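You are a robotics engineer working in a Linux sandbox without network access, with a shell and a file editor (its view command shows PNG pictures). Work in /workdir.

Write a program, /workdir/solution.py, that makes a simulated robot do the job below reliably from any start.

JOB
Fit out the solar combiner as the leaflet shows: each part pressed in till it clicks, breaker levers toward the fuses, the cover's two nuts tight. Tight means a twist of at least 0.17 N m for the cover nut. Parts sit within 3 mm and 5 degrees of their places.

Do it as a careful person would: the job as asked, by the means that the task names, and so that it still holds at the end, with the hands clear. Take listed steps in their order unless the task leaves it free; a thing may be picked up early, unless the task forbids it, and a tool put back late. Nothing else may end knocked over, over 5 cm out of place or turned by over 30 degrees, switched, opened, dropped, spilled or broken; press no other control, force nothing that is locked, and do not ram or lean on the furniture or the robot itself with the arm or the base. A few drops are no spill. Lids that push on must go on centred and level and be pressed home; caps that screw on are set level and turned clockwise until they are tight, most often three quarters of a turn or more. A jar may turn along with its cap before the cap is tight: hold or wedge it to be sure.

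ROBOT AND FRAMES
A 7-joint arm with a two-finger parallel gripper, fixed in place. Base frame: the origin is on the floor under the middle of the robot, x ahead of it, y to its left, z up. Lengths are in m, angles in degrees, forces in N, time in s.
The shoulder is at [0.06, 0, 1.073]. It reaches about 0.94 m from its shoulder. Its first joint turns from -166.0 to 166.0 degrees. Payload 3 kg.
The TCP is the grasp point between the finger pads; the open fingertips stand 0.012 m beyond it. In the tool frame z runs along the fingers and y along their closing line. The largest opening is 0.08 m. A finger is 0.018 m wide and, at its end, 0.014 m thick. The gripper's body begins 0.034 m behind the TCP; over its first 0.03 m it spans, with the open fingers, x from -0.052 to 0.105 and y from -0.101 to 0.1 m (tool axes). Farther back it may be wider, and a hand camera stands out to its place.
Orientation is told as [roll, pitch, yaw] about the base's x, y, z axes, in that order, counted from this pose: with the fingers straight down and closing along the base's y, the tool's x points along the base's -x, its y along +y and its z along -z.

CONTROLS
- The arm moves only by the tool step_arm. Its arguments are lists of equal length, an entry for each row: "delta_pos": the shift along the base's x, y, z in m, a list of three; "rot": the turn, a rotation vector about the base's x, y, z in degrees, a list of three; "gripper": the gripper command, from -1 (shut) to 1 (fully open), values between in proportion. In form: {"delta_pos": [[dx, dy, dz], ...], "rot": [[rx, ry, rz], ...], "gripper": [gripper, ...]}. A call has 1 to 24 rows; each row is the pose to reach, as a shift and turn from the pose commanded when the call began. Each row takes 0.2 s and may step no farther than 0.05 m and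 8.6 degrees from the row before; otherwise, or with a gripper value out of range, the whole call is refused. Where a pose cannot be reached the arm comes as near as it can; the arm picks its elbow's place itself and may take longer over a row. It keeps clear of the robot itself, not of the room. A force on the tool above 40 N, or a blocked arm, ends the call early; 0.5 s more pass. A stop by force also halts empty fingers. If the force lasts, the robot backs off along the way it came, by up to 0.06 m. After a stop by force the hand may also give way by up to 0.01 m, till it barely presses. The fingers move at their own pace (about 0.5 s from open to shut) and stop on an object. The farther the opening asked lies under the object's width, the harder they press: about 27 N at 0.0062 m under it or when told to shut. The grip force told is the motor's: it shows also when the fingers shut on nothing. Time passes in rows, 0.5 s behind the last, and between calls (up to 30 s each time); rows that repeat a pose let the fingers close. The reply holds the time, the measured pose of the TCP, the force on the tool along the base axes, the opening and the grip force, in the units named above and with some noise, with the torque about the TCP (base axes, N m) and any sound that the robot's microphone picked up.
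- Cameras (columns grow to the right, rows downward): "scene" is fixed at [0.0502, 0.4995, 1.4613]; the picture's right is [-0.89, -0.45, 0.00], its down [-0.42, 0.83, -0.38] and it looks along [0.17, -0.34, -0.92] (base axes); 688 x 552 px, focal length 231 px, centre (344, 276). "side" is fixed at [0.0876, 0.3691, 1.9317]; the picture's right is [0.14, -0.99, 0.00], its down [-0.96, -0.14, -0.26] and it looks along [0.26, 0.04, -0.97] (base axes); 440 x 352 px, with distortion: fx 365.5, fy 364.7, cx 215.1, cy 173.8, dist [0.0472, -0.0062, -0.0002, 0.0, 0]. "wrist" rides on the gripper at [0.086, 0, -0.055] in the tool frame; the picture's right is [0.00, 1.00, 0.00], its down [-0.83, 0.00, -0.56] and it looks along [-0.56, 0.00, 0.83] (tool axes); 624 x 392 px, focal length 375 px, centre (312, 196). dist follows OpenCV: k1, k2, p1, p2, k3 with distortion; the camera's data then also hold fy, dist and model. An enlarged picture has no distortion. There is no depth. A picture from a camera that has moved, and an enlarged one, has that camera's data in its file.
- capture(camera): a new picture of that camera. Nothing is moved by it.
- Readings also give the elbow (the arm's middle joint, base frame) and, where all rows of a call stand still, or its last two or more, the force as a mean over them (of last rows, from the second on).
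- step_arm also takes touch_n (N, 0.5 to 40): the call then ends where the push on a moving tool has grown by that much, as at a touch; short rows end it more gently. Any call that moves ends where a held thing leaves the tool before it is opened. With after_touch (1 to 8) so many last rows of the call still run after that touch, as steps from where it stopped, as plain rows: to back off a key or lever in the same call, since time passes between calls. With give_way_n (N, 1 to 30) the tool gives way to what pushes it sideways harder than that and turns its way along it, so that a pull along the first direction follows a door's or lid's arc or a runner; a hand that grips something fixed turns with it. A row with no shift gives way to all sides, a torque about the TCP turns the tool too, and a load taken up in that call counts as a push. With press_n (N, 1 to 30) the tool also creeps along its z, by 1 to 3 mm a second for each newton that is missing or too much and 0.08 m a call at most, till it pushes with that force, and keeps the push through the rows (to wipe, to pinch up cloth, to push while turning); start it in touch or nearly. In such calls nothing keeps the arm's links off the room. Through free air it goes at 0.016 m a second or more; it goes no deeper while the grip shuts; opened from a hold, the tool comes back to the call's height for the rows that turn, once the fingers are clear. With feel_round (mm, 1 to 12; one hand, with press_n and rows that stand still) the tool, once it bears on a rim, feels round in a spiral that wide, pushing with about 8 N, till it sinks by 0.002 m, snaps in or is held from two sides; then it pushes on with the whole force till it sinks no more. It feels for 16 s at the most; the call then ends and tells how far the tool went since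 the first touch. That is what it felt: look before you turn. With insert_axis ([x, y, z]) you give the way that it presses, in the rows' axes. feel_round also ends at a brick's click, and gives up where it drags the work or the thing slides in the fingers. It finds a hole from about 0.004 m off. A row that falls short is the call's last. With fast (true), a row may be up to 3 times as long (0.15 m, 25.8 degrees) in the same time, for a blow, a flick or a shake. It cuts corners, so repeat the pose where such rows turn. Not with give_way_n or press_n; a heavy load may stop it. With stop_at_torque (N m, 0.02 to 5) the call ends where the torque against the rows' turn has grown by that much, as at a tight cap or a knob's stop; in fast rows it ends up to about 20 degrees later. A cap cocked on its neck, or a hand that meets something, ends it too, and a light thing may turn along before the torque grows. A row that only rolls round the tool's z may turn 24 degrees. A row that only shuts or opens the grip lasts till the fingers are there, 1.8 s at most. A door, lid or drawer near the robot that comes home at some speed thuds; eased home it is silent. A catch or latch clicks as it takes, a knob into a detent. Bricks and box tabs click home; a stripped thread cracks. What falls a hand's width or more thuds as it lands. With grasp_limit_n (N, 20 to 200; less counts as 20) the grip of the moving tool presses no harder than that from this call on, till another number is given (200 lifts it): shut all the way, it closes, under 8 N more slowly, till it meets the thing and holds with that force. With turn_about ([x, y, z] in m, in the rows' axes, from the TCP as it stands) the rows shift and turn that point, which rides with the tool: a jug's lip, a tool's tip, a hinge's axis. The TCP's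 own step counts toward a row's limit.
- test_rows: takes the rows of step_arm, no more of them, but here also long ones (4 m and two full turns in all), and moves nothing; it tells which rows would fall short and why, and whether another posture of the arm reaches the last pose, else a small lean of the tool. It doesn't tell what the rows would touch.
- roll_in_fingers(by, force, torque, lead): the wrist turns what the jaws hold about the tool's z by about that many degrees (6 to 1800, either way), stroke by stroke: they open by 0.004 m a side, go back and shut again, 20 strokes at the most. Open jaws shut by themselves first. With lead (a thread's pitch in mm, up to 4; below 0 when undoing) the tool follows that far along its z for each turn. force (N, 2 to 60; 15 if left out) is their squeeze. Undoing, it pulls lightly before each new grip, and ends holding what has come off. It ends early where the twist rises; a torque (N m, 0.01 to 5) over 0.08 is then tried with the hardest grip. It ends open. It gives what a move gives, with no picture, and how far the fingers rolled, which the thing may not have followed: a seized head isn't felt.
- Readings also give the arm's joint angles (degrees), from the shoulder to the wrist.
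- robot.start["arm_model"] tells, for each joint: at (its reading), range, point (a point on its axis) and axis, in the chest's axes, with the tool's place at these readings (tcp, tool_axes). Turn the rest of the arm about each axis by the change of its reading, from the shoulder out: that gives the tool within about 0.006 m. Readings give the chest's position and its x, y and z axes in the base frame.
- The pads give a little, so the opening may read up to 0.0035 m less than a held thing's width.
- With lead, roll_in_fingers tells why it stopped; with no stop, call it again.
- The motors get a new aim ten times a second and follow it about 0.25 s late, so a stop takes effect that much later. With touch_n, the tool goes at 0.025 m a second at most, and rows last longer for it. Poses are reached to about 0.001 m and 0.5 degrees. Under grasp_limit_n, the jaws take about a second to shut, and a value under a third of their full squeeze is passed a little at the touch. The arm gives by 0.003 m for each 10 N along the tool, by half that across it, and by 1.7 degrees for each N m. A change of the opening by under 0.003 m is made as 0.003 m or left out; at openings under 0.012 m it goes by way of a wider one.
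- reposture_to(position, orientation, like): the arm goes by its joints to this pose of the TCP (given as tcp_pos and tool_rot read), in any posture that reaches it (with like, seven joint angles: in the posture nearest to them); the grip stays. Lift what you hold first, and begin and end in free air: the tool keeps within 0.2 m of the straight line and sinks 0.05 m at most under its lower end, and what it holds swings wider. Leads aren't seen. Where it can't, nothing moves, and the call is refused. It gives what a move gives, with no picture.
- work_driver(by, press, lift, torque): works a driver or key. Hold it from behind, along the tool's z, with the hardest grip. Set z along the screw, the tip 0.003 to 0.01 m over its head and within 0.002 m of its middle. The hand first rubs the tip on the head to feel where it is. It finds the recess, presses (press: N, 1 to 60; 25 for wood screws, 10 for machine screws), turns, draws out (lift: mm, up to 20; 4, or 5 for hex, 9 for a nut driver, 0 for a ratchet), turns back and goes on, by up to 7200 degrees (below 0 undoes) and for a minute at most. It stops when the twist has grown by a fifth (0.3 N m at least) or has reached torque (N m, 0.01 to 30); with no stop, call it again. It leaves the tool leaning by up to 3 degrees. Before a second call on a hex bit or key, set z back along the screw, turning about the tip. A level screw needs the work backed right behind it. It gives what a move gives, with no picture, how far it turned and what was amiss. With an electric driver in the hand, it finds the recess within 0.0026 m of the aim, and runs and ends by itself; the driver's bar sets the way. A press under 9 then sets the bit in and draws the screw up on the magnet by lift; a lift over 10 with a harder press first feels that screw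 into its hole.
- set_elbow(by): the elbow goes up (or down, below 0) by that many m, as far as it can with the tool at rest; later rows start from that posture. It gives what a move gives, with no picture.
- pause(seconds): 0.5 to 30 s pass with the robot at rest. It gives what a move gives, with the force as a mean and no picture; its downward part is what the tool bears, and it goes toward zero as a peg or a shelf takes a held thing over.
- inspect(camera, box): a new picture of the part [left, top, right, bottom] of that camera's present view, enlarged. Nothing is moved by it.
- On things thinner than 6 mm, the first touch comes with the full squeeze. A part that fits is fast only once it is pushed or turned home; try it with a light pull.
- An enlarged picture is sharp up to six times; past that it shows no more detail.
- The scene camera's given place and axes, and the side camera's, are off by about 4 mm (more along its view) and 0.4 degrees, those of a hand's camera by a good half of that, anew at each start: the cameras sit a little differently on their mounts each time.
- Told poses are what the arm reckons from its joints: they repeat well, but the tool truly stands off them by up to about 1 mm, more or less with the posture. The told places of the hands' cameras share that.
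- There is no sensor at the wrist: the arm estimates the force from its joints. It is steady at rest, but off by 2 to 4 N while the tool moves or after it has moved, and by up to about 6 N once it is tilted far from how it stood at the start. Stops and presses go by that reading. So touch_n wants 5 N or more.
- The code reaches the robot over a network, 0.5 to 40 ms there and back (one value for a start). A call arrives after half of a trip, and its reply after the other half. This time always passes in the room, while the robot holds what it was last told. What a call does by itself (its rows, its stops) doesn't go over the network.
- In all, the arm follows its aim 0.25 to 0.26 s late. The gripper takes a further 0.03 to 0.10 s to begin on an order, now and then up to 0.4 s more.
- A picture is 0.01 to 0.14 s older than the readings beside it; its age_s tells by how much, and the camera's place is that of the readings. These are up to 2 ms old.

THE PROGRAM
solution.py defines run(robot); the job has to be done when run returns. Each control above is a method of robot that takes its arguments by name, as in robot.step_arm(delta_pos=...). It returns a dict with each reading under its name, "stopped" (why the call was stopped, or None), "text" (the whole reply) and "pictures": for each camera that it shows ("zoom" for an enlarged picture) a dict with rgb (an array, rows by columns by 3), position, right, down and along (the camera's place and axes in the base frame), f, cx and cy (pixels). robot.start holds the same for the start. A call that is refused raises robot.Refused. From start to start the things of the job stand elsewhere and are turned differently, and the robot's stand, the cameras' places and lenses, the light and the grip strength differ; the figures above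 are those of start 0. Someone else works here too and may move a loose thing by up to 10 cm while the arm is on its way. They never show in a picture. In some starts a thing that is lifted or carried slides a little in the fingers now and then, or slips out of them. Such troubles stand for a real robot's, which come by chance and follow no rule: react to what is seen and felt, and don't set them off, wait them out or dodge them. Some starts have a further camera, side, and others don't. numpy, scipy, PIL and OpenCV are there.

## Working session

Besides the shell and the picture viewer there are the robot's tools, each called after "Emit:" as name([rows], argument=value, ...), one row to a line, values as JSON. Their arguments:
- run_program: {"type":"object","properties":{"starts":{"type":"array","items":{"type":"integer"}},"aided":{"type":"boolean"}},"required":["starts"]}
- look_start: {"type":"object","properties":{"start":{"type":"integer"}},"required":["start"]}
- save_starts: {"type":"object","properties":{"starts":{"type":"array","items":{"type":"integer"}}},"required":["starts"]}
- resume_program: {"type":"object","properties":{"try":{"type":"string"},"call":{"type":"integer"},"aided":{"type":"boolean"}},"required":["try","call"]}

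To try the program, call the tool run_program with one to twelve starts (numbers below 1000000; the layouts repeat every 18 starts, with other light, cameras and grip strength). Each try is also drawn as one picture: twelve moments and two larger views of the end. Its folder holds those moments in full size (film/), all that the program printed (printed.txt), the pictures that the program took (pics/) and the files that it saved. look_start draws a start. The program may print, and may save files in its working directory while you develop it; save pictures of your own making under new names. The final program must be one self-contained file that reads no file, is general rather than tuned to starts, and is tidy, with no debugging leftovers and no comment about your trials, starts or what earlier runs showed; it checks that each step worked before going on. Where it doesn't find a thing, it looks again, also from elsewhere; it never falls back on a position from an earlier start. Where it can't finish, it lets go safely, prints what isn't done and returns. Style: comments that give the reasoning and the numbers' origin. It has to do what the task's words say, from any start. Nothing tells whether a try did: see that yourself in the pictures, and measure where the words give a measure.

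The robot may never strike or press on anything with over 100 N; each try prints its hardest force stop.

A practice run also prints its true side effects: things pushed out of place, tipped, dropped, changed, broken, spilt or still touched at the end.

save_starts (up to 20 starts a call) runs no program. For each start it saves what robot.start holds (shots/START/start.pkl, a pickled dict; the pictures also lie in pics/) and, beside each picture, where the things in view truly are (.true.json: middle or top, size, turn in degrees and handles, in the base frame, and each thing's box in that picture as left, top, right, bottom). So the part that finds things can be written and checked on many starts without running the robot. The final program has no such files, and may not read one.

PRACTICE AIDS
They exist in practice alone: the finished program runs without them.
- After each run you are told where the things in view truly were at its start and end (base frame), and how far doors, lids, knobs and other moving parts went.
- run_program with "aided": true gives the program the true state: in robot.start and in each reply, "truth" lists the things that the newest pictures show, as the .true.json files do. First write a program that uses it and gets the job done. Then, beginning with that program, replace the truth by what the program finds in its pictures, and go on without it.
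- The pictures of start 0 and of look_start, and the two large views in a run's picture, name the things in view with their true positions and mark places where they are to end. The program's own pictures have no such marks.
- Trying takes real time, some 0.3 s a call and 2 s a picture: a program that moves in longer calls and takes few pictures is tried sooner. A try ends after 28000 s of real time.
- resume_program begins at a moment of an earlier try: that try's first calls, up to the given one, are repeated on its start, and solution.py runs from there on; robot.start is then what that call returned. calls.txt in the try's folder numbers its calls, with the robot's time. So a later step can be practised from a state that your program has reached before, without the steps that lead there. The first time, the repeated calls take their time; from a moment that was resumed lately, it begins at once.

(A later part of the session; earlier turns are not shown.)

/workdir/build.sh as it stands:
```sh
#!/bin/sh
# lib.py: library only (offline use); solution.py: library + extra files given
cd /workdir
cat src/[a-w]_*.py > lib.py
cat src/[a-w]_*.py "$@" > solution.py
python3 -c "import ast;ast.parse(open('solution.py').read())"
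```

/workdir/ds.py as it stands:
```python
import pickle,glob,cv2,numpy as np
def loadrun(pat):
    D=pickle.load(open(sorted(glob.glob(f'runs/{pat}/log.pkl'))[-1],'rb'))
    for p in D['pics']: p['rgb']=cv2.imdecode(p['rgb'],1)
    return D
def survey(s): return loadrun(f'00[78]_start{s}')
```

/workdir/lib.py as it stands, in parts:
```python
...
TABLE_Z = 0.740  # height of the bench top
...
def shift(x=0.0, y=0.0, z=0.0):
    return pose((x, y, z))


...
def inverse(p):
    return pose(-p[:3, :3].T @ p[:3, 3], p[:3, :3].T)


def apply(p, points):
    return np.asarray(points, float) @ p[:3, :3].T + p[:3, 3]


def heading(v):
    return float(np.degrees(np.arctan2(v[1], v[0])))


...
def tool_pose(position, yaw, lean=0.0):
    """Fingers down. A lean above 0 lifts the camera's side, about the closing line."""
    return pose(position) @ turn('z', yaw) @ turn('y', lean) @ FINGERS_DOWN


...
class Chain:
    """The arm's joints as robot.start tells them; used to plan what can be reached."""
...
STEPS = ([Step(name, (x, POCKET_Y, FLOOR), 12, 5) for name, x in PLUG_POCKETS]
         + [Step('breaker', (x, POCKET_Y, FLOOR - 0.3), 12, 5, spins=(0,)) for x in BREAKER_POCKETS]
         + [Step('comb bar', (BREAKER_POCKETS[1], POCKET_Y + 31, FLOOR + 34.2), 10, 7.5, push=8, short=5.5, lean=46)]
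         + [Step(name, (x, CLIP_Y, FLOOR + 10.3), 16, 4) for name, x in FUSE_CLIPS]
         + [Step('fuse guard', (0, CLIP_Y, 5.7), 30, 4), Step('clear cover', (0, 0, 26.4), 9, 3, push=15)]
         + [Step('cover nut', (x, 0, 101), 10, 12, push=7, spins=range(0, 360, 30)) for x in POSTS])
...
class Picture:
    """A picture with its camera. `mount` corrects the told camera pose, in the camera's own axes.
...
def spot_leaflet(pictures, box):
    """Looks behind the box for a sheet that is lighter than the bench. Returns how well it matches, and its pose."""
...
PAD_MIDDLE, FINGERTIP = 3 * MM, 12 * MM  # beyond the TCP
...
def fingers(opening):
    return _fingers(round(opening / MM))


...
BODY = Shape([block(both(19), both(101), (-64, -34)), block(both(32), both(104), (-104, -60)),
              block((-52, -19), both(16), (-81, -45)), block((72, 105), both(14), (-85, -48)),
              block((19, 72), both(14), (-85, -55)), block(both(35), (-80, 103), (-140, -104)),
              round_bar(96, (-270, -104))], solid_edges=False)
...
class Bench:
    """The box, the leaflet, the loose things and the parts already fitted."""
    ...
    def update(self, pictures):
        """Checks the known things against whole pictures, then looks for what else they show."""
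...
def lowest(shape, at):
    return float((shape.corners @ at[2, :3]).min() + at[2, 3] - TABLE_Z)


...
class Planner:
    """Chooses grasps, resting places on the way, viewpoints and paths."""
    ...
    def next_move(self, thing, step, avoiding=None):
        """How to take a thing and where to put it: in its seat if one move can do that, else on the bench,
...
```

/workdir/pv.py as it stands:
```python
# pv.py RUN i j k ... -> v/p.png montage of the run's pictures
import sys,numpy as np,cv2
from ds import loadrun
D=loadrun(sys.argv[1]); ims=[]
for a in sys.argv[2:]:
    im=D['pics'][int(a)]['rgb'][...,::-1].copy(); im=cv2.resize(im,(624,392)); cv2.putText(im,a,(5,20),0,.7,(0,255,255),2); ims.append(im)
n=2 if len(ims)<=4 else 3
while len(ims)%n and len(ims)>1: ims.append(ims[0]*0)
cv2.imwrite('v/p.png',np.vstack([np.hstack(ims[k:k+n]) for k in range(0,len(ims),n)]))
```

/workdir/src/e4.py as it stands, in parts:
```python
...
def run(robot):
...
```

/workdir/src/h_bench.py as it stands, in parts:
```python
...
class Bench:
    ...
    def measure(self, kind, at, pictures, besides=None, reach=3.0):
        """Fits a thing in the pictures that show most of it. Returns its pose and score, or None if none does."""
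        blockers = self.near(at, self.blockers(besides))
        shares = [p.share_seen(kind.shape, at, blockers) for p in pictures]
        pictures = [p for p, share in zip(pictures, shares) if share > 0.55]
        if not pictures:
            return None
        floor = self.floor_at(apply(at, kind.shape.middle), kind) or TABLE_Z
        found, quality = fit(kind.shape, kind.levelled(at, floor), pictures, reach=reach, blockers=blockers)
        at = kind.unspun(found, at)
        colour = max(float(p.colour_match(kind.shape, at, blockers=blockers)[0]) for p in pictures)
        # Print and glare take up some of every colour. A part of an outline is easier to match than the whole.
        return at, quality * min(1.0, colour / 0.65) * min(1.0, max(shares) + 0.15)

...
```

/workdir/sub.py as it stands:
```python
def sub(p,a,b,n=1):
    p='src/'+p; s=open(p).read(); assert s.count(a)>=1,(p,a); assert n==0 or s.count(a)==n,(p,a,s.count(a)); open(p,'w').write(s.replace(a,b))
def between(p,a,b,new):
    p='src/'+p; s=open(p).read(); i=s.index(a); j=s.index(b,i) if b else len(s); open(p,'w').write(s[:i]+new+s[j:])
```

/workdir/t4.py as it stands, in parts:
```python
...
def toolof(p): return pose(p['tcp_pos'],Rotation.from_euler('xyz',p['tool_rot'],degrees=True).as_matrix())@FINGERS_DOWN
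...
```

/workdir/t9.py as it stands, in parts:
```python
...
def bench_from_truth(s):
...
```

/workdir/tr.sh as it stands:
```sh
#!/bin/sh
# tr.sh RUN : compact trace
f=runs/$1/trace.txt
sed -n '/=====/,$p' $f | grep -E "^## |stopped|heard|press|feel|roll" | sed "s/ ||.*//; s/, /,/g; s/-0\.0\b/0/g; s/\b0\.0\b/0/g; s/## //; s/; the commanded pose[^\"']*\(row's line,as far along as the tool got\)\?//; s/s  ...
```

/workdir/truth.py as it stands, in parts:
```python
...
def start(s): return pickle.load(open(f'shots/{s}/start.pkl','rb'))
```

```bash
cd /workdir && grep -E "^\[(35[6-9]|36[01]|48[5-9]|490|54[4-9]|55[0-2])\]" runs/012_start0/trace.txt | cut -c1-300; sed -n '/===== 8/,/===== 11/p' runs/012_start0/trace.txt | grep -E "^## (exam|hover|move|====)" | cut -c1-200; cat runs/012_start0/printed.txt | tail -5
```

```text
[356] t588.2 set_elbow  {'by': 0.15} z0.8394 F[-1.6, -2.2, -2.2] M[0.18, 0.05, 0.06] w0.0355 g0.0 ['out of reach, approached as far as the arm can: row 1'] || p[0.1056, 0.5568, 0.8394] r[-0.1, 0.0, -125.0] j[77, 23, 8, 125, -6, 32, -146]
[357] capture pic 94
[358] t592.3  (16, [-0.6, -0.3, -76.2]) {'touch_n': 8} z0.7639 F[-0.8, -2.9, -0.2] M[0.15, 0.02, 0.01] w0.0355 g0.0 ["stopped in row 16: the force on the tool changed by as much as was asked; the commanded pose now lies on the row's line, as far along as the tool got"] || p[0.1055, 0.5565, 0.7639] r
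[359] t593.2  (1, [0.0, 0.0, 0.0])  z0.7638 F[-1.3, -2.3, -0.3] M[0.13, -0.05, -0.02] w0.0129 g27.0  || p[0.1046, 0.556, 0.7638] r[0.0, 0.0, -124.9] j[79, 34, 5, 123, -8, 23, -144]
[360] t594.6  (4, [0.0, -0.0, 25.0])  z0.7885 F[0.1, -2.2, -2.1] M[0.21, 0.2, -0.11] w0.0129 g27.1  || p[0.1044, 0.5568, 0.7885] r[0.4, -0.1, -125.0] j[79, 30, 6, 124, -8, 26, -144]
[361] capture pic 95
[485] t773.1  (1, [-0.2, 0.3, 0.1])  z0.8313 F[-1.0, -2.3, -2.4] M[0.15, 0.16, 0.02] w0.0496 g27.6  || p[0.3917, 0.3987, 0.8313] r[0.4, -0.6, -135.0] j[32, 21, 17, 133, -13, 29, -165]
[486] t773.8  (1, [0.1, -0.6, -0.7])  z0.8299 F[-1.6, -2.6, -1.9] M[0.24, 0.1, 0.13] w0.0496 g26.1  || p[0.3923, 0.3979, 0.8299] r[0.3, -1.1, -135.5] j[32, 21, 17, 133, -13, 29, -165]
[487] t778.3  (20, [-0.5, 0.2, -38.5]) {'touch_n': 26} z0.798 F[-5.1, -6.3, 12.8] M[0.07, 0.14, 0.06] w0.0496 g27.3  || p[0.3918, 0.3985, 0.798] r[0.0, -0.5, -135.1] j[33, 26, 16, 132, -16, 25, -163]
[488] t779.5  (3, [-0.1, 0.0, -5.8]) {'touch_n': 26} z0.7975 F[-8.9, -10.9, 26.5] M[0.26, 0.26, 0.03] w0.0496 g26.9 ['heard: snap'] || p[0.3913, 0.3978, 0.7975] r[0.1, -0.5, -135.1] j[33, 26, 15, 132, -16, 25, -163]
[489] t780.2  (1, [-0.5, -0.3, 11.9])  z0.793 F[-1.7, -1.3, 1.1] M[-0.07, 0.07, 0.16] w0.0596 g0.0 ['stops so far: 1, the hardest at 40 N', 'stopped in row 1: the force on the tool passed its limit at 40 N (the readings are from after the stop); the commanded pose is now the measured one'] || p[0.39
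[490] t781.2  (1, [0.0, 0.0, 0.0])  z0.793 F[-1.5, -1.4, 0.3] M[-0.07, 0.02, 0.14] w0.0655 g0.0 ['stops so far: 1, the hardest at 40 N'] || p[0.3916, 0.3981, 0.793] r[0.0, -0.9, -135.1] j[33, 26, 15, 132, -16, 25, -163]
[544] t913.5  (1, [0.0, 0.0, 0.0])  z0.8625 F[-0.4, -1.1, -2.1] M[0.01, 0.15, 0.14] w0.0392 g0.1 ['stops so far: 1, the hardest at 40 N'] || p[0.3552, 0.5078, 0.8625] r[0.2, 1.3, -75.5] j[90, 28, -30, 119, 24, 38, 119]
[545] t915.1  (5, [0.0, 0.0, 60.0])  z0.9218 F[-1.0, -1.5, -2.1] M[0.04, 0.05, -0.04] w0.0392 g0.0 ['stops so far: 1, the hardest at 40 N'] || p[0.3547, 0.5073, 0.9218] r[0.1, 1.4, -75.5] j[102, 23, -44, 119, 24, 45, 119]
[546] capture pic 141
[547] t917.5  (20, [61.1, -76.0, 4.7])  z0.9241 F[-1.0, -2.1, 0.3] M[0.13, 0.11, 0.05] w0.0799 g0.1 ['out of reach, approached as far as the arm can: row 6 (row 6: joint 7 at its end (1 is at the shoulder); short by 0.004 m and 5.0 degrees)', 'stops so far: 1, the hardest at 40 N'] || p[0.3693, 0.48
[548] t918.2  (1, [0.0, 0.0, 0.0])  z0.9234 F[-1.1, -2.1, 0.4] M[0.18, 0.11, 0.01] w0.0799 g0.0 ['stops so far: 1, the hardest at 40 N'] || p[0.3689, 0.4884, 0.9234] r[0.1, 1.3, -105.1] j[129, 82, -93, 115, 83, 89, 118]
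[549] t919.7  (5, [0.0, 0.0, 70.0])  z0.993 F[-0.6, -1.7, -1.8] M[0.15, 0.11, 0.01] w0.0799 g0.1 ['stops so far: 1, the hardest at 40 N'] || p[0.3695, 0.4891, 0.993] r[0.1, 1.2, -105.1] j[127, 85, -103, 112, 81, 99, 119]
[550] t920.6  (20, [133.4, 1.8, -38.6])  z0.9933 F[0.0, -2.2, -0.9] M[0.11, 0.29, 0.06] w0.0799 g0.1 ['out of reach, approached as far as the arm can: row 1 (row 1: joint 2, 7 at its end (1 is at the shoulder); short by 0.006 m and 6.0 degrees)', 'stops so far: 1, the hardest at 40 N'] || p[0.3703, 
[551] t921.4  (1, [0.0, 0.0, 0.0])  z0.9934 F[0.2, -2.1, -0.8] M[0.09, 0.31, 0.07] w0.0799 g0.1 ['stops so far: 1, the hardest at 40 N'] || p[0.3701, 0.4889, 0.9934] r[0.1, 1.2, -106.1] j[123, 97, -110, 112, 90, 110, 119]
[552] t922.9  (5, [0.0, 0.0, 70.0])  z1.0643 F[-1.3, -2.8, -2.0] M[0.27, 0.09, -0.01] w0.0799 g0.0 ['stops so far: 1, the hardest at 40 N'] || p[0.37, 0.4886, 1.0643] r[0.1, 1.3, -106.1] j[120, 93, -116, 107, 86, 115, 119]
## ===== 8 yellow fuse 302
## examined yellow fuse [(0.56, 'true-est [-0.4, 0.4, -0.0] z 0.755 yaw -35.0')]
## move yellow fuse 0 0 14 True from [-314.0, -142.0, 15.0]
## hover (0.7, '[0.1, -0.1, -0.5][-0.9, -0.0, -0.5]', 'true-est [-0.4, 0.3, 0.5] z 0.755 yaw -35.0')
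## ===== 9 yellow fuse 315
## examined yellow fuse [(0.66, 'true-est [0.0, 0.6, 0.0] z 0.755 yaw -35.0')]
## move yellow fuse 0 0 14 True from [-236.0, -129.0, 15.0]
## hover (0.76, '[-0.2, -1.5, -0.4][0.7, -0.0, 0.2]', 'true-est [0.1, -0.9, 0.4] z 0.755 yaw -35.0')
## ===== 10 blue fuse 328
## examined blue fuse [(0.7, 'true-est [0.9, -0.7, 7.6] z 0.755 yaw -35.0')]
## move blue fuse 0 0 51 False from [-355.0, -148.0, 7.0]
## hover (0.42, '[1.6, 0.3, -0.1][-0.3, 0.1, 0.0]', 'true-est [2.4, -0.1, 7.7] z 0.755 yaw -35.0')
## examined blue fuse [(0.56, 'true-est [-0.6, 0.1, -7.9] z 0.747 yaw -87.0')]
## move blue fuse 0 0 14 True from [-226.0, -13.0, 15.0]
## hover (0.43, '[0.9, -2.5, 0.3][-0.4, 0.1, -0.5]', 'true-est [-1.5, -2.4, -8.2] z 0.747 yaw -87.0')
## examined blue fuse [(0.4, 'true-est [0.2, 1.4, 0.1] z 0.747 yaw -86.0')]
## examined blue fuse [(0.51, 'true-est [-0.8, 0.4, -0.1] z 0.747 yaw -86.0')]
## move blue fuse 0 0 51 False from [-228.0, -12.0, 7.0]
## hover (0.75, '[1.7, -0.4, -0.6][0.2, -0.1, -0.7]', 'true-est [0.2, -1.0, 0.5] z 0.747 yaw -86.0')
## examined blue fuse [(0.65, 'true-est [0.6, -0.8, 0.4] z 0.747 yaw -85.0')]
## move blue fuse 0 0 14 True from [-367.0, -118.0, 6.0]
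## hover (0.57, '[-0.6, -0.6, 0.2][0.4, 0.0, -0.3]', 'true-est [-0.3, -0.8, 0.3] z 0.747 yaw -85.0')
## ===== 11 fuse guard 379
END 14 Trouble('the hand stopped 16 mm and 0 degrees short')
```

```bash
cd /workdir && sh tr.sh 012_start4 200 | grep -vE "^box|^hover|^grip [0-9. ]+ \[|^top|^left|^down.*True|touch_n': 6|heard: snap" | sed -n '/===== 2/,$p' | head -24;  sh tr.sh 012_start6 220 | grep -vE "^box|^hover|^grip [0-9. ]+ \[|^examined|^top|^left|^down.*True|touch_n': 6|heard: snap" | head -60
```

```text
===== 2 red plug 320
examined red plug [(0.62,'T [0.3,-1.4,0.2] z 0.749 yaw -140.0')]
NOPLAN red plug
examined fuse guard [(0.77,'T [0.7,-1.2,-0.2] z 0.766 yaw -170.0')]
move fuse guard -30 -30 66 False from [-304.0,143.0,26.0]
examined red plug [(0.6,'T [-0.2,-0.7,-0.1] z 0.749 yaw -140.0')]
NOPLAN red plug
examined fuse guard [(0.7,'T [0.5,-1.3,0.2] z 0.766 yaw -150.0')]
move fuse guard -10 -10 66 False from [-294.0,96.0,26.0]
grip 0.75 0.85 SLID [1.0,0,3.8][0.3,-3.7,-0.2] T [0.4,-0.2,-3.0] z 0.791 yaw -151.0
examined red plug [(0.61,'T [-0.3,-0.9,0.2] z 0.749 yaw -140.0')]
NOPLAN red plug
examined fuse guard [(0.69,'T [0.5,-0.8,0.2] z 0.766 yaw -150.0')]
move fuse guard -10 -10 66 False from [-295.0,96.0,26.0]
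grip 0.74 0.86 SLID [1.2,0,4.1][0.2,-3.8,-0.3] T [-0.3,-0.8,-3.1] z 0.791 yaw -151.0
examined red plug [(0.61,'T [0.7,-1.5,0.3] z 0.749 yaw -140.0')]
NOPLAN red plug
examined fuse guard [(0.78,'T [0.6,-0.8,0.3] z 0.766 yaw -150.0')]
move fuse guard -10 -10 66 False from [-295.0,95.0,26.0]
grip 0.78 0.88 SLID [1.3,0,3.6][0.1,-3.4,-0.3] T [-0.2,-1.2,-2.7] z 0.791 yaw -150.0
examined red plug [(0.62,'T [-0.1,-0.7,0] z 0.749 yaw -140.0')]
NOPLAN red plug
examined fuse guard [(0.7,'T [-0.1,-1.2,0.1] z 0.766 yaw -150.0')]
move fuse guard -10 -10 66 False from [-295.0,96.0,26.0]
===== 0 red plug 42
NOPLAN red plug
move red plug -1 0 45 False from [-531.0,50.0,8.0]
move red plug -19 70 45 False from [-385.0,-9.0,9.0]
move red plug 0 0 45 True from [-385.0,-11.0,27.0]
===== 1 green plug 104
move green plug 49 -40 45 False from [-440.0,65.0,9.0]
grip 0.7 0.82 SLID [-5.2,-0.1,1.6][-0.1,17.3,0] T [-0.7,-2.7,0.2] z 0.788 yaw -20.0
move green plug -20 70 45 False from [-422.0,29.0,9.0]
move green plug 0 0 45 True from [-415.0,33.0,27.0]
===== 2 red plug 164
move red plug 0 0 45 False from [-87.0,158.0,9.0]
move red plug -19 70 45 False from [-416.0,51.0,9.0]
grip 0.61 0.71 SLID [3.8,0,3.4][-0.1,-3.1,-0.2] T [0.5,0.5,-1.3] z 0.789 yaw 140.0
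move red plug 0 0 45 True from [-413.0,51.0,27.0]
===== 3 breaker 211
move breaker 0 0 45 True from [361.0,-140.0,37.0]
[227] t389.4  (14,[-0.2,-0.3,-27.2]) {'touch_n': 26} z0.8246 F[-3.4,-0.2,2.8] w0.0449 g37.4 ["row 11: TOUCH"]
down [0.1,0.6,7.1][0.4,0.1,-0.1] False
FELT [-0.6,0.5,-0.7][0.7,1.2,0.2] True
===== 4 breaker 231
move breaker 0 0 45 True from [274.0,-125.0,37.0]
===== 5 breaker 247
move breaker 0 0 45 True from [213.0,-128.0,37.0]
===== 6 comb bar 262
move comb bar 0 0 43 False from [-164.0,-34.0,6.0]
move comb bar 50 -40 20 True from [-415.0,50.0,6.0]
down [-0.6,-0.2,5.8][0.1,0.2,0.4] False
PUSHED 1.3 True
===== 7 blue fuse 291
move blue fuse 0 0 14 True from [-278.0,-112.0,15.0]
[353] t577.3  (16,[0.3,0.1,-31.6]) {'touch_n': 26} z0.7775 F[-0.8,0,1.4] w0.0127 g38.1 ['stops so far: 1,the hardest at 40 N',"row 15: TOUCH"]
down [-0.1,-0.1,2.2][-0.3,-0.1,0.1] False
PUSHED 0.4 True
===== 8 yellow fuse 307
move yellow fuse 0 0 14 True from [-319.0,-113.0,15.0]
[388] t628.5  (16,[0.4,-0.2,-30.7]) {'touch_n': 26} z0.7777 F[-2.4,-0.4,0.6] w0.0127 g38.2 ['stops so far: 1,the hardest at 40 N',"row 14: TOUCH"]
down [0.2,0.1,2.6][0.8,0.1,0.2] False
[396] t640.8  (14,[-0.2,0.8,-27.3]) {'touch_n': 30} z0.7901 F[-4.5,2.8,4.0] w0.0 g29.8 ['stops so far: 1,the hardest at 40 N',"row 12: TOUCH"]
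PUSHED 4.6 False
[403] t649.4  (14,[0.1,0.9,-27.1]) {'touch_n': 30} z0.7901 F[-0.8,-0.8,0.6] w0.0 g29.7 ['stops so far: 1,the hardest at 40 N',"row 13: TOUCH"]
PUSHED 4.6 False
NOCLICK
===== 9 yellow fuse 328
move yellow fuse 0 0 14 True from [-239.0,-111.0,15.0]
===== 10 blue fuse 345
move blue fuse 0 0 14 True from [-358.0,-114.0,15.0]
===== 11 fuse guard 359
move fuse guard 0 0 49 True from [-280.0,18.0,26.0]
===== 12 clear cover 375
move clear cover 0 0 30 True from [332.0,66.0,84.0]
[501] t783.5  (12,[-0.5,-0.3,-23.4]) {'touch_n': 15} z0.8554 F[-0.3,-0.4,-2.4] w0.0299 g38.0 ['stops so far: 1,the hardest at 40 N',"row 10: TOUCH"]
down [-0.9,0.4,-0.1][0,0.3,0] False
===== 13 cover nut 391
move cover nut -21 -20 22 True from [-37.0,-169.0,12.0]
[527] t815.1  (13,[0.2,-0.2,-25.3]) {'touch_n': 7} z0.8653 F[-0.1,2.1,-1.6] w0.0205 g37.1 ['stops so far: 1,the hardest at 40 N',"row 7: TOUCH"]
down [-0.2,0.1,4.7][-0.3,-0.3,0] False
[528] t877.3 roll_in_fingers  {'by': 1800,'force': 15,'torque': 0.25,'lead': 1.25} z0.8637 F[-1.0,0.1,-2.1] w0.0334 g0.1 ['stops so far: 1,the hardest at 40 N','fingers rolled: 680.0','strokes: 9']
rolled [6.8,8.6,6.4][40.8,24.1,-132.9]
===== 14 cover nut 416
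```

```bash
cd /workdir && sed -n '/===== 10/,/===== 11/p' runs/012_start0/trace.txt | grep -E "pic [0-9]+|^## (move|TROU)|set_open|w0.0[0-9]* g2" | cut -c1-110 | head -50; python3 - <<'E'
from ds import *
D=loadrun('012_start0'); last=None
for i,p in enumerate(D['pics']):
    for t in p['truth'] or []:
        if t['name']=='fuse board' and t['centre']!=last: print(i,t['centre'],t.get('yaw')); last=t['centre']
E
```

```text
[403] capture pic 105
## move blue fuse 0 0 51 False from [-355.0, -148.0, 7.0]
[405] capture pic 106
[407] t655.3  (1, [0.0, 0.0, 0.0])  z0.7529 F[-0.5, -2.4, 0.3] M[-0.02, -0.11, 0.0] w0.0636 g27.0  || p[0.0716
[408] t656.5  (3, [0.1, -0.0, 25.0])  z0.7781 F[-1.1, -1.8, -3.2] M[0.24, 0.04, -0.04] w0.0636 g27.2  || p[0.0
[409] capture pic 107
[410] t659.8  (13, [193.4, 2.0, -9.9])  z0.7681 F[-2.3, -3.1, -1.9] M[0.25, 0.09, 0.15] w0.0636 g27.0  || p[0.
[411] capture pic 108
[412] t661.4  (4, [-0.2, -1.8, -12.4])  z0.7623 F[-0.7, -3.6, 12.6] M[0.25, -0.09, -0.01] w0.064 g26.7  || p[0
[413] t662.8  (10, [0.0, 0.0, -13.0]) {'touch_n': 6} z0.7618 F[-1.0, -2.6, 0.3] M[0.14, 0.1, -0.05] w0.0636 g2
[417] capture pic 109
## move blue fuse 0 0 14 True from [-226.0, -13.0, 15.0]
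[420] capture pic 110
[422] t678.3  (1, [0.0, 0.0, 0.0])  z0.7665 F[-0.2, -1.7, 2.7] M[0.05, 0.23, -0.01] w0.0 g20.8  || p[0.2611, 0
## TROUBLE the fingers missed the blue fuse
[423] t679.2  (1, [0.0, 0.0, 0.0])  z0.7656 F[-0.9, -1.6, 1.1] M[0.14, 0.17, -0.06] w0.007 g2.8  || p[0.2616, 
[426] capture pic 111
[428] capture pic 112
[432] capture pic 113
## move blue fuse 0 0 51 False from [-228.0, -12.0, 7.0]
[434] capture pic 114
[436] t707.8  (1, [0.0, 0.0, 0.0])  z0.7528 F[-1.7, -2.4, 0.6] M[0.24, 0.04, 0.08] w0.0503 g27.0  || p[0.2591,
[437] t709.1  (4, [0.0, 0.0, 25.0])  z0.7773 F[-1.6, -2.0, -2.5] M[0.14, 0.09, 0.05] w0.0503 g27.0  || p[0.259
[438] capture pic 115
[439] t711.3  (8, [-174.1, 23.0, -2.3])  z0.7751 F[-0.5, -1.0, -1.0] M[-0.03, 0.05, 0.04] w0.0503 g27.6  || p[
[440] capture pic 116
[441] t712.3  (2, [0.5, -0.2, -11.7])  z0.7638 F[-1.0, -1.8, -0.8] M[0.13, 0.12, -0.02] w0.0503 g26.6  || p[0.
[442] t714.4  (7, [-0.6, 0.1, -13.4]) {'touch_n': 6} z0.7529 F[-0.8, -4.0, 0.6] M[0.34, 0.08, -0.01] w0.0503 g
[446] capture pic 117
## move blue fuse 0 0 14 True from [-367.0, -118.0, 6.0]
[448] capture pic 118
[450] t728.1  (1, [0.0, 0.0, 0.0])  z0.753 F[-0.5, -0.4, -0.3] M[-0.15, 0.04, 0.1] w0.0129 g27.3  || p[0.0861,
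[451] t729.5  (4, [0.0, 0.0, 25.0])  z0.7782 F[-0.7, -1.7, -3.0] M[0.07, 0.11, -0.03] w0.0129 g26.4  || p[0.08
[452] capture pic 119
[453] t733.6  (17, [338.8, -245.9, 36.1])  z0.8141 F[-0.3, -0.8, -1.1] M[0.09, 0.19, 0.15] w0.0129 g26.5  || p
[454] capture pic 120
[455] t734.8  (3, [0.2, -0.0, -20.2])  z0.794 F[-0.7, -2.1, -1.1] M[0.03, 0.1, 0.06] w0.0129 g27.0  || p[0.425
[456] t735.5  (1, [0.2, -0.5, -0.1])  z0.7936 F[-0.1, -1.8, -1.4] M[0.02, 0.17, 0.1] w0.0129 g26.8  || p[0.425
[457] t736.2  (1, [0.0, 0.5, 0.3])  z0.7938 F[0.7, -1.1, -1.3] M[0.05, 0.31, 0.02] w0.0129 g27.1  || p[0.4254,
[458] t737.0  (1, [0.2, -0.6, 0.1])  z0.7942 F[-0.1, -1.0, -2.5] M[-0.02, 0.17, 0.04] w0.0129 g27.0  || p[0.42
[459] capture pic 121
[460] t737.8  (1, [0.1, -0.0, -2.2])  z0.7922 F[0.8, 0.9, -2.6] M[-0.23, 0.24, 0.15] w0.0129 g27.3  || p[0.425
[461] t741.5  (16, [-0.1, 0.1, -31.2]) {'touch_n': 26} z0.7709 F[-6.1, -4.9, 20.8] M[0.11, 0.16, 0.4] w0.0129 
[464] capture pic 122
2 [0.143, 0.53, 0.749] -35.0
107 [0.143, 0.53, 0.775] -35.0
108 [0.258, 0.501, 0.799] -95.0
109 [0.234, 0.468, 0.749] -86.0
111 [0.234, 0.467, 0.749] -86.0
```

```bash
cd /workdir && for s in 011_start0 011_start3 012_start0 012_start4 012_start6; do grep -m1 "^## box" runs/$s/trace.txt | sed "s/.*\]\[.*\] \[(/(/; s/'//g; s/np.float64//g" | cut -c1-420; done; python3 pv.py 012_start0 99 100 105 106 3 4
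```

```text
(fuse guard, 0.72), (clear cover, 0.71), (fuse board, 0.69), (red plug, 0.66), (red plug, 0.56), (green plug, 0.57), (breaker, 0.58), (breaker, 0.58), (breaker, 0.59), (blue fuse, 0.5), (blue fuse, 0.67), (yellow fuse, 0.62), (yellow fuse, 0.63), (cover nut, 0.66), (comb bar, 0.57), (cover nut, 0.66)]
(fuse guard, 0.79), (clear cover, 0.7), (fuse board, 0.66), (red plug, 0.63), (red plug, 0.69), (green plug, (0.42)), (breaker, 0.65), (breaker, 0.75), (breaker, 0.67), (blue fuse, 0.64), (blue fuse, 0.71), (yellow fuse, 0.58), (yellow fuse, 0.45), (comb bar, 0.64), (cover nut, 0.68), (cover nut, 0.74)]
(fuse guard, 0.67), (clear cover, 0.71), (fuse board, 0.65), (red plug, 0.63), (red plug, 0.56), (green plug, 0.56), (breaker, 0.56), (breaker, 0.61), (breaker, 0.6), (blue fuse, 0.51), (blue fuse, 0.45), (yellow fuse, 0.63), (yellow fuse, 0.6), (cover nut, 0.68), (comb bar, 0.57), (cover nut, 0.65)]
(fuse guard, 0.74), (clear cover, 0.63), (fuse board, 0.66), (red plug, 0.68), (red plug, 0.61), (green plug, 0.62), (breaker, 0.62), (breaker, 0.67), (breaker, 0.6), (blue fuse, 0.61), (blue fuse, 0.65), (yellow fuse, 0.62), (yellow fuse, 0.62), (comb bar, 0.62), (cover nut, 0.57), (cover nut, 0.69)]
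(fuse guard, 0.73), (clear cover, 0.65), (fuse board, 0.65), (red plug, 0.6), (red plug, 0.56), (green plug, 0.59), (breaker, 0.55), (breaker, 0.66), (breaker, 0.55), (blue fuse, 0.58), (blue fuse, 0.52), (yellow fuse, 0.62), (yellow fuse, 0.57), (comb bar, 0.54), (cover nut, 0.71), (cover nut, 0.72), (cover nut, 0.37)]
```

View /workdir/v/p.png

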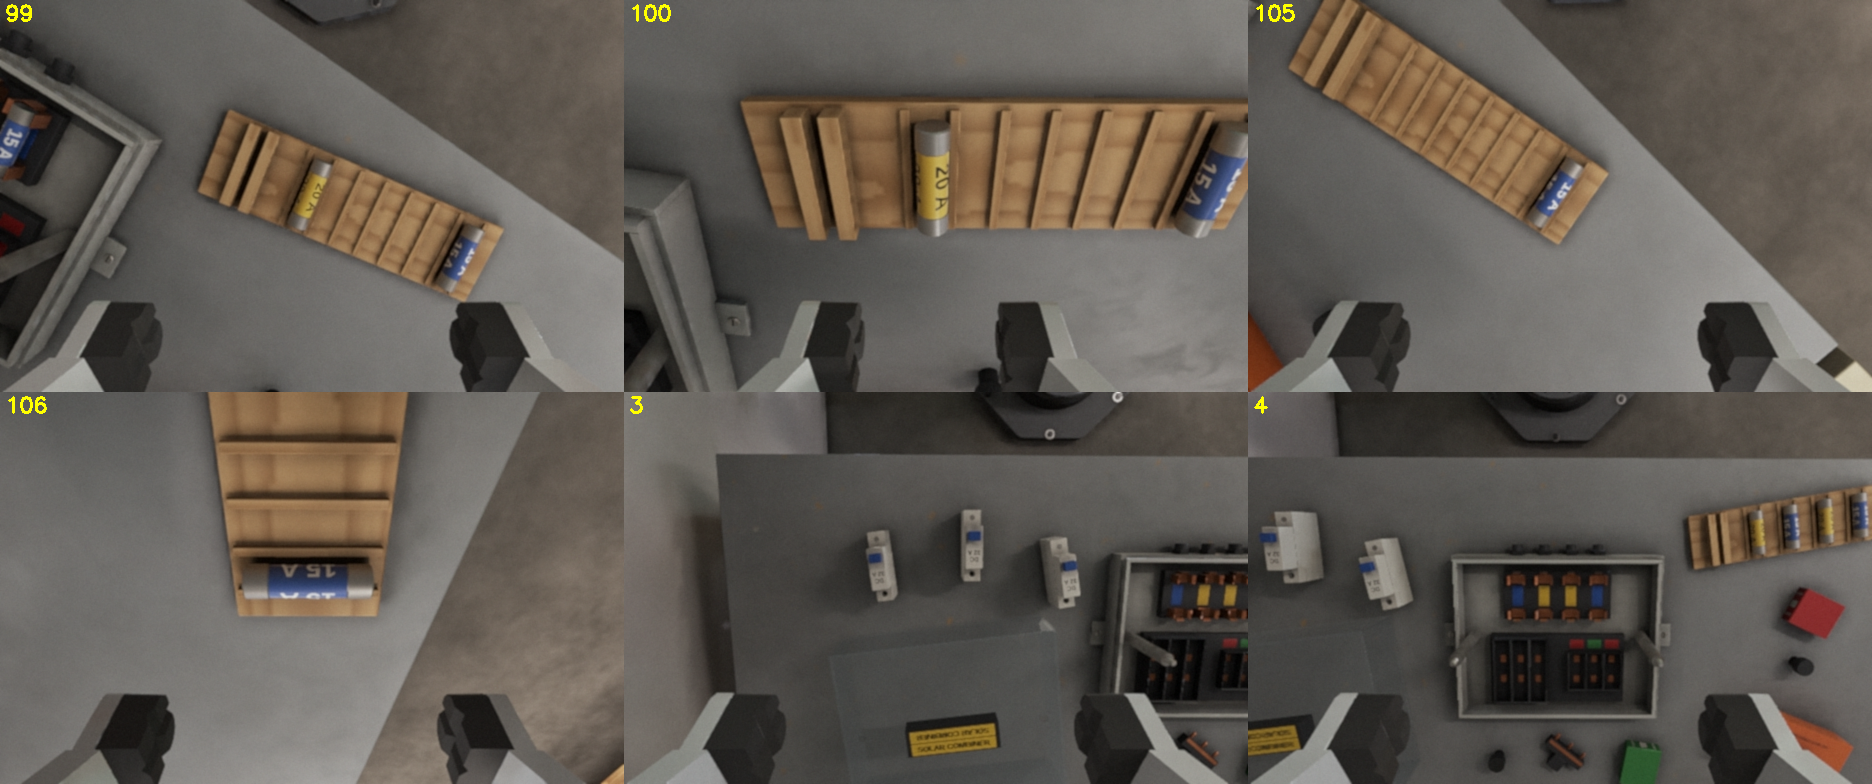

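```bash
cd /workdir && cat > t21.py <<'E'
from t4 import *
D=loadrun(sys.argv[1])
def PIC(i):
    p=D['pics'][i]; return Picture(p,D['mount'],None,[(fingers(p['width']),toolof(p))])
B=Bench(D['box']); W=[PIC(i) for i in range(3,9)]; B.leaflet=spot_leaflet(W,B.box)[1]; t0=time.time(); B.update(W); print(time.time()-t0)
def show(): print([(t.kind.name,round(t.score,2),(apply(inverse(B.box),t.middle)*1000).round().tolist(),round(heading(t.at[:,0]))) for t in B.things if 'board' in t.kind.name])
show()
for f in D['fits']:
    if f['what']=='look' and f['pic']<110:
        t0=time.time(); B.update([PIC(f['pic'])]); print(f['pic'],round(time.time()-t0,1),end=' '); show()
E
./build.sh; python3 t21.py 012_start0
```

```text
18.570499658584595
[('fuse board', 0.65, [-270.0, -134.0, 4.0], -35)]
9 1.5 [('fuse board', np.float64(0.69), [-270.0, -133.0, 3.0], -35)]
14 3.2 [('fuse board', np.float64(0.58), [-269.0, -134.0, 3.0], -35)]
20 0.8 [('fuse board', np.float64(0.58), [-269.0, -134.0, 3.0], -35)]
25 2.8 [('fuse board', np.float64(0.55), [-261.0, -133.0, 3.0], -35)]
29 2.5 [('fuse board', np.float64(0.55), [-255.0, -132.0, 3.0], -35)]
33 3.6 [('fuse board', 0.35, [-291.0, -139.0, 3.0], -35)]
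38 2.6 [('fuse board', np.float64(0.52), [-244.0, -130.0, 3.0], -35)]
42 2.5 [('fuse board', np.float64(0.66), [-240.0, -130.0, 3.0], -35)]
48 0.6 [('fuse board', np.float64(0.66), [-240.0, -130.0, 3.0], -35)]
53 1.2 [('fuse board', np.float64(0.66), [-240.0, -130.0, 3.0], -35)]
59 1.1 [('fuse board', np.float64(0.66), [-240.0, -130.0, 3.0], -35)]
65 0.8 [('fuse board', np.float64(0.66), [-240.0, -130.0, 3.0], -35)]
71 0.7 [('fuse board', np.float64(0.66), [-240.0, -130.0, 3.0], -35)]
77 0.9 [('fuse board', np.float64(0.66), [-240.0, -130.0, 3.0], -35)]
81 2.8 [('fuse board', np.float64(0.66), [-241.0, -130.0, 3.0], -35)]
87 1.2 [('fuse board', 0.63, [-241.0, -129.0, 3.0], -35)]
93 0.8 [('fuse board', 0.66, [-238.0, -128.0, 3.0], -35)]
99 0.9 [('fuse board', 0.63, [-239.0, -128.0, 3.0], -35)]
105 0.9 [('fuse board', np.float64(0.76), [-239.0, -129.0, 3.0], -35)]
109 1.6 [('fuse board', np.float64(0.51), [-174.0, -101.0, 4.0], -86)]
```

```bash
cd /workdir && python3 - <<'E'
from sub import *
sub('h_bench.py','''        pictures = [p for p, share in zip(pictures, shares) if share > 0.55]
        if not pictures:
            return None
''','''        pictures = [p for p, share in zip(pictures, shares) if share > 0.55]
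        if not pictures or (kind.name == 'fuse board' and max(shares) < 0.85):  # its ribs look like its ends
            return None
''')
E
./build.sh; cat > t22.py <<'E'
import sys,cProfile,pstats; a=sys.argv[1:]; sys.argv=['x','0']
exec(open('t9.py').read())
s=4; B=bench_from_truth(s); PL=Planner(Chain(start(s)),B); C=PL.chain
th=max((t for t in B.things if t.kind.name=='red plug'),key=lambda t:np.linalg.norm(t.at[:2,3]-C.shoulder[:2]))
cProfile.run('PL.next_move(th,STEPS[0])','o.prof'); pstats.Stats('o.prof').sort_stats('cumtime').print_stats(14)
E
python3 t22.py | tail -20 | cut -c1-130; sed -n 30,60p t4.py
```

```text
   Ordered by: cumulative time
   List reduced from 191 to 14 due to restriction <14>

   ncalls  tottime  percall  cumtime  percall filename:lineno(function)
        1    0.000    0.000   17.118   17.118 {built-in method builtins.exec}
        1    0.000    0.000   17.118   17.118 <string>:1(<module>)
        1    0.000    0.000   17.118   17.118 /workdir/lib.py:1314(next_move)
     15/4    0.000    0.000   17.111    4.278 /workdir/lib.py:1327(onward)
       15    0.110    0.007   16.609    1.107 /workdir/lib.py:1224(grasps)
     1949    0.016    0.000   15.775    0.008 /workdir/lib.py:1209(rate)
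   210517    1.696    0.000    9.037    0.000 /workdir/lib.py:286(gap)
     7706    0.161    0.000    8.720    0.001 /workdir/lib.py:1185(room)
     1358    0.006    0.000    7.154    0.005 /workdir/lib.py:1196(strain)
     1358    0.564    0.000    6.992    0.005 /workdir/lib.py:135(solve)
    29527    0.668    0.000    2.432    0.000 /workdir/lib.py:70(turn_between)


if __name__=='__main__':
  for s in map(int,sys.argv[1:]) if len(sys.argv)>1 else range(18):
    D=survey(s); box,mount,g=cal[s]; t=time.time()
    P=[Picture(p,mount,g,[(fingers(p['width']),toolof(p))]) for p in D['pics']]
    box,mount=calibrate(box,P); P=P[3:]; print(round(heading(box[:,0]),2),end=' ')
    B=Bench(box); m,B.leaflet=spot_leaflet(P,box); t1=time.time()
    B.update(P)
    print(s,f'{t1-t:.1f} {time.time()-t1:.1f}s leaf {m:.2f}',compare(B,truth(s)),flush=True)
    cv2.imwrite(f'v/d{s}.png',np.hstack([draw(p,[(t.kind.shape,t.at) for t in B.things]+B.fixtures()) for p in P]))
  for n,v in SC.items(): print(n,len(v),np.percentile(np.array(v)[:,0],[0,10,50]).round(2),np.percentile(np.array(v)[:,1],[50,90,100]).round(1))
  for k,v in sorted(QC.items()) if 0 else ():
    v=np.array(v); o=np.argsort(v[:,:2].prod(1)*(1 if k[1] else -1))[:3]; print(k,len(v),np.median(v,0).round(2),v[o].round(2).tolist())
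```

```bash
cd /workdir && python3 - <<'E'
from lib import *
for lean in (-45,-40,-37,-35,-33,-30,45,50,53,55,58,60,65,70):
    t=tool_pose((0,0,TABLE_Z),0,lean)@shift(z=-PAD_MIDDLE)
    print(lean,round(-lowest(BODY,t)*1000+2,1),round(-lowest(fingers(.03),t)*1000+1.3,1))
E
```

```text
-45 40.2 14.0
-40 30.4 14.0
-37 24.5 13.9
-35 20.4 13.8
-33 16.4 13.7
-30 10.3 13.6
45 4.8 14.0
50 11.0 14.0
53 14.6 13.9
55 17.1 13.8
58 20.7 13.7
60 23.0 13.6
65 28.8 13.3
70 34.4 12.8
```

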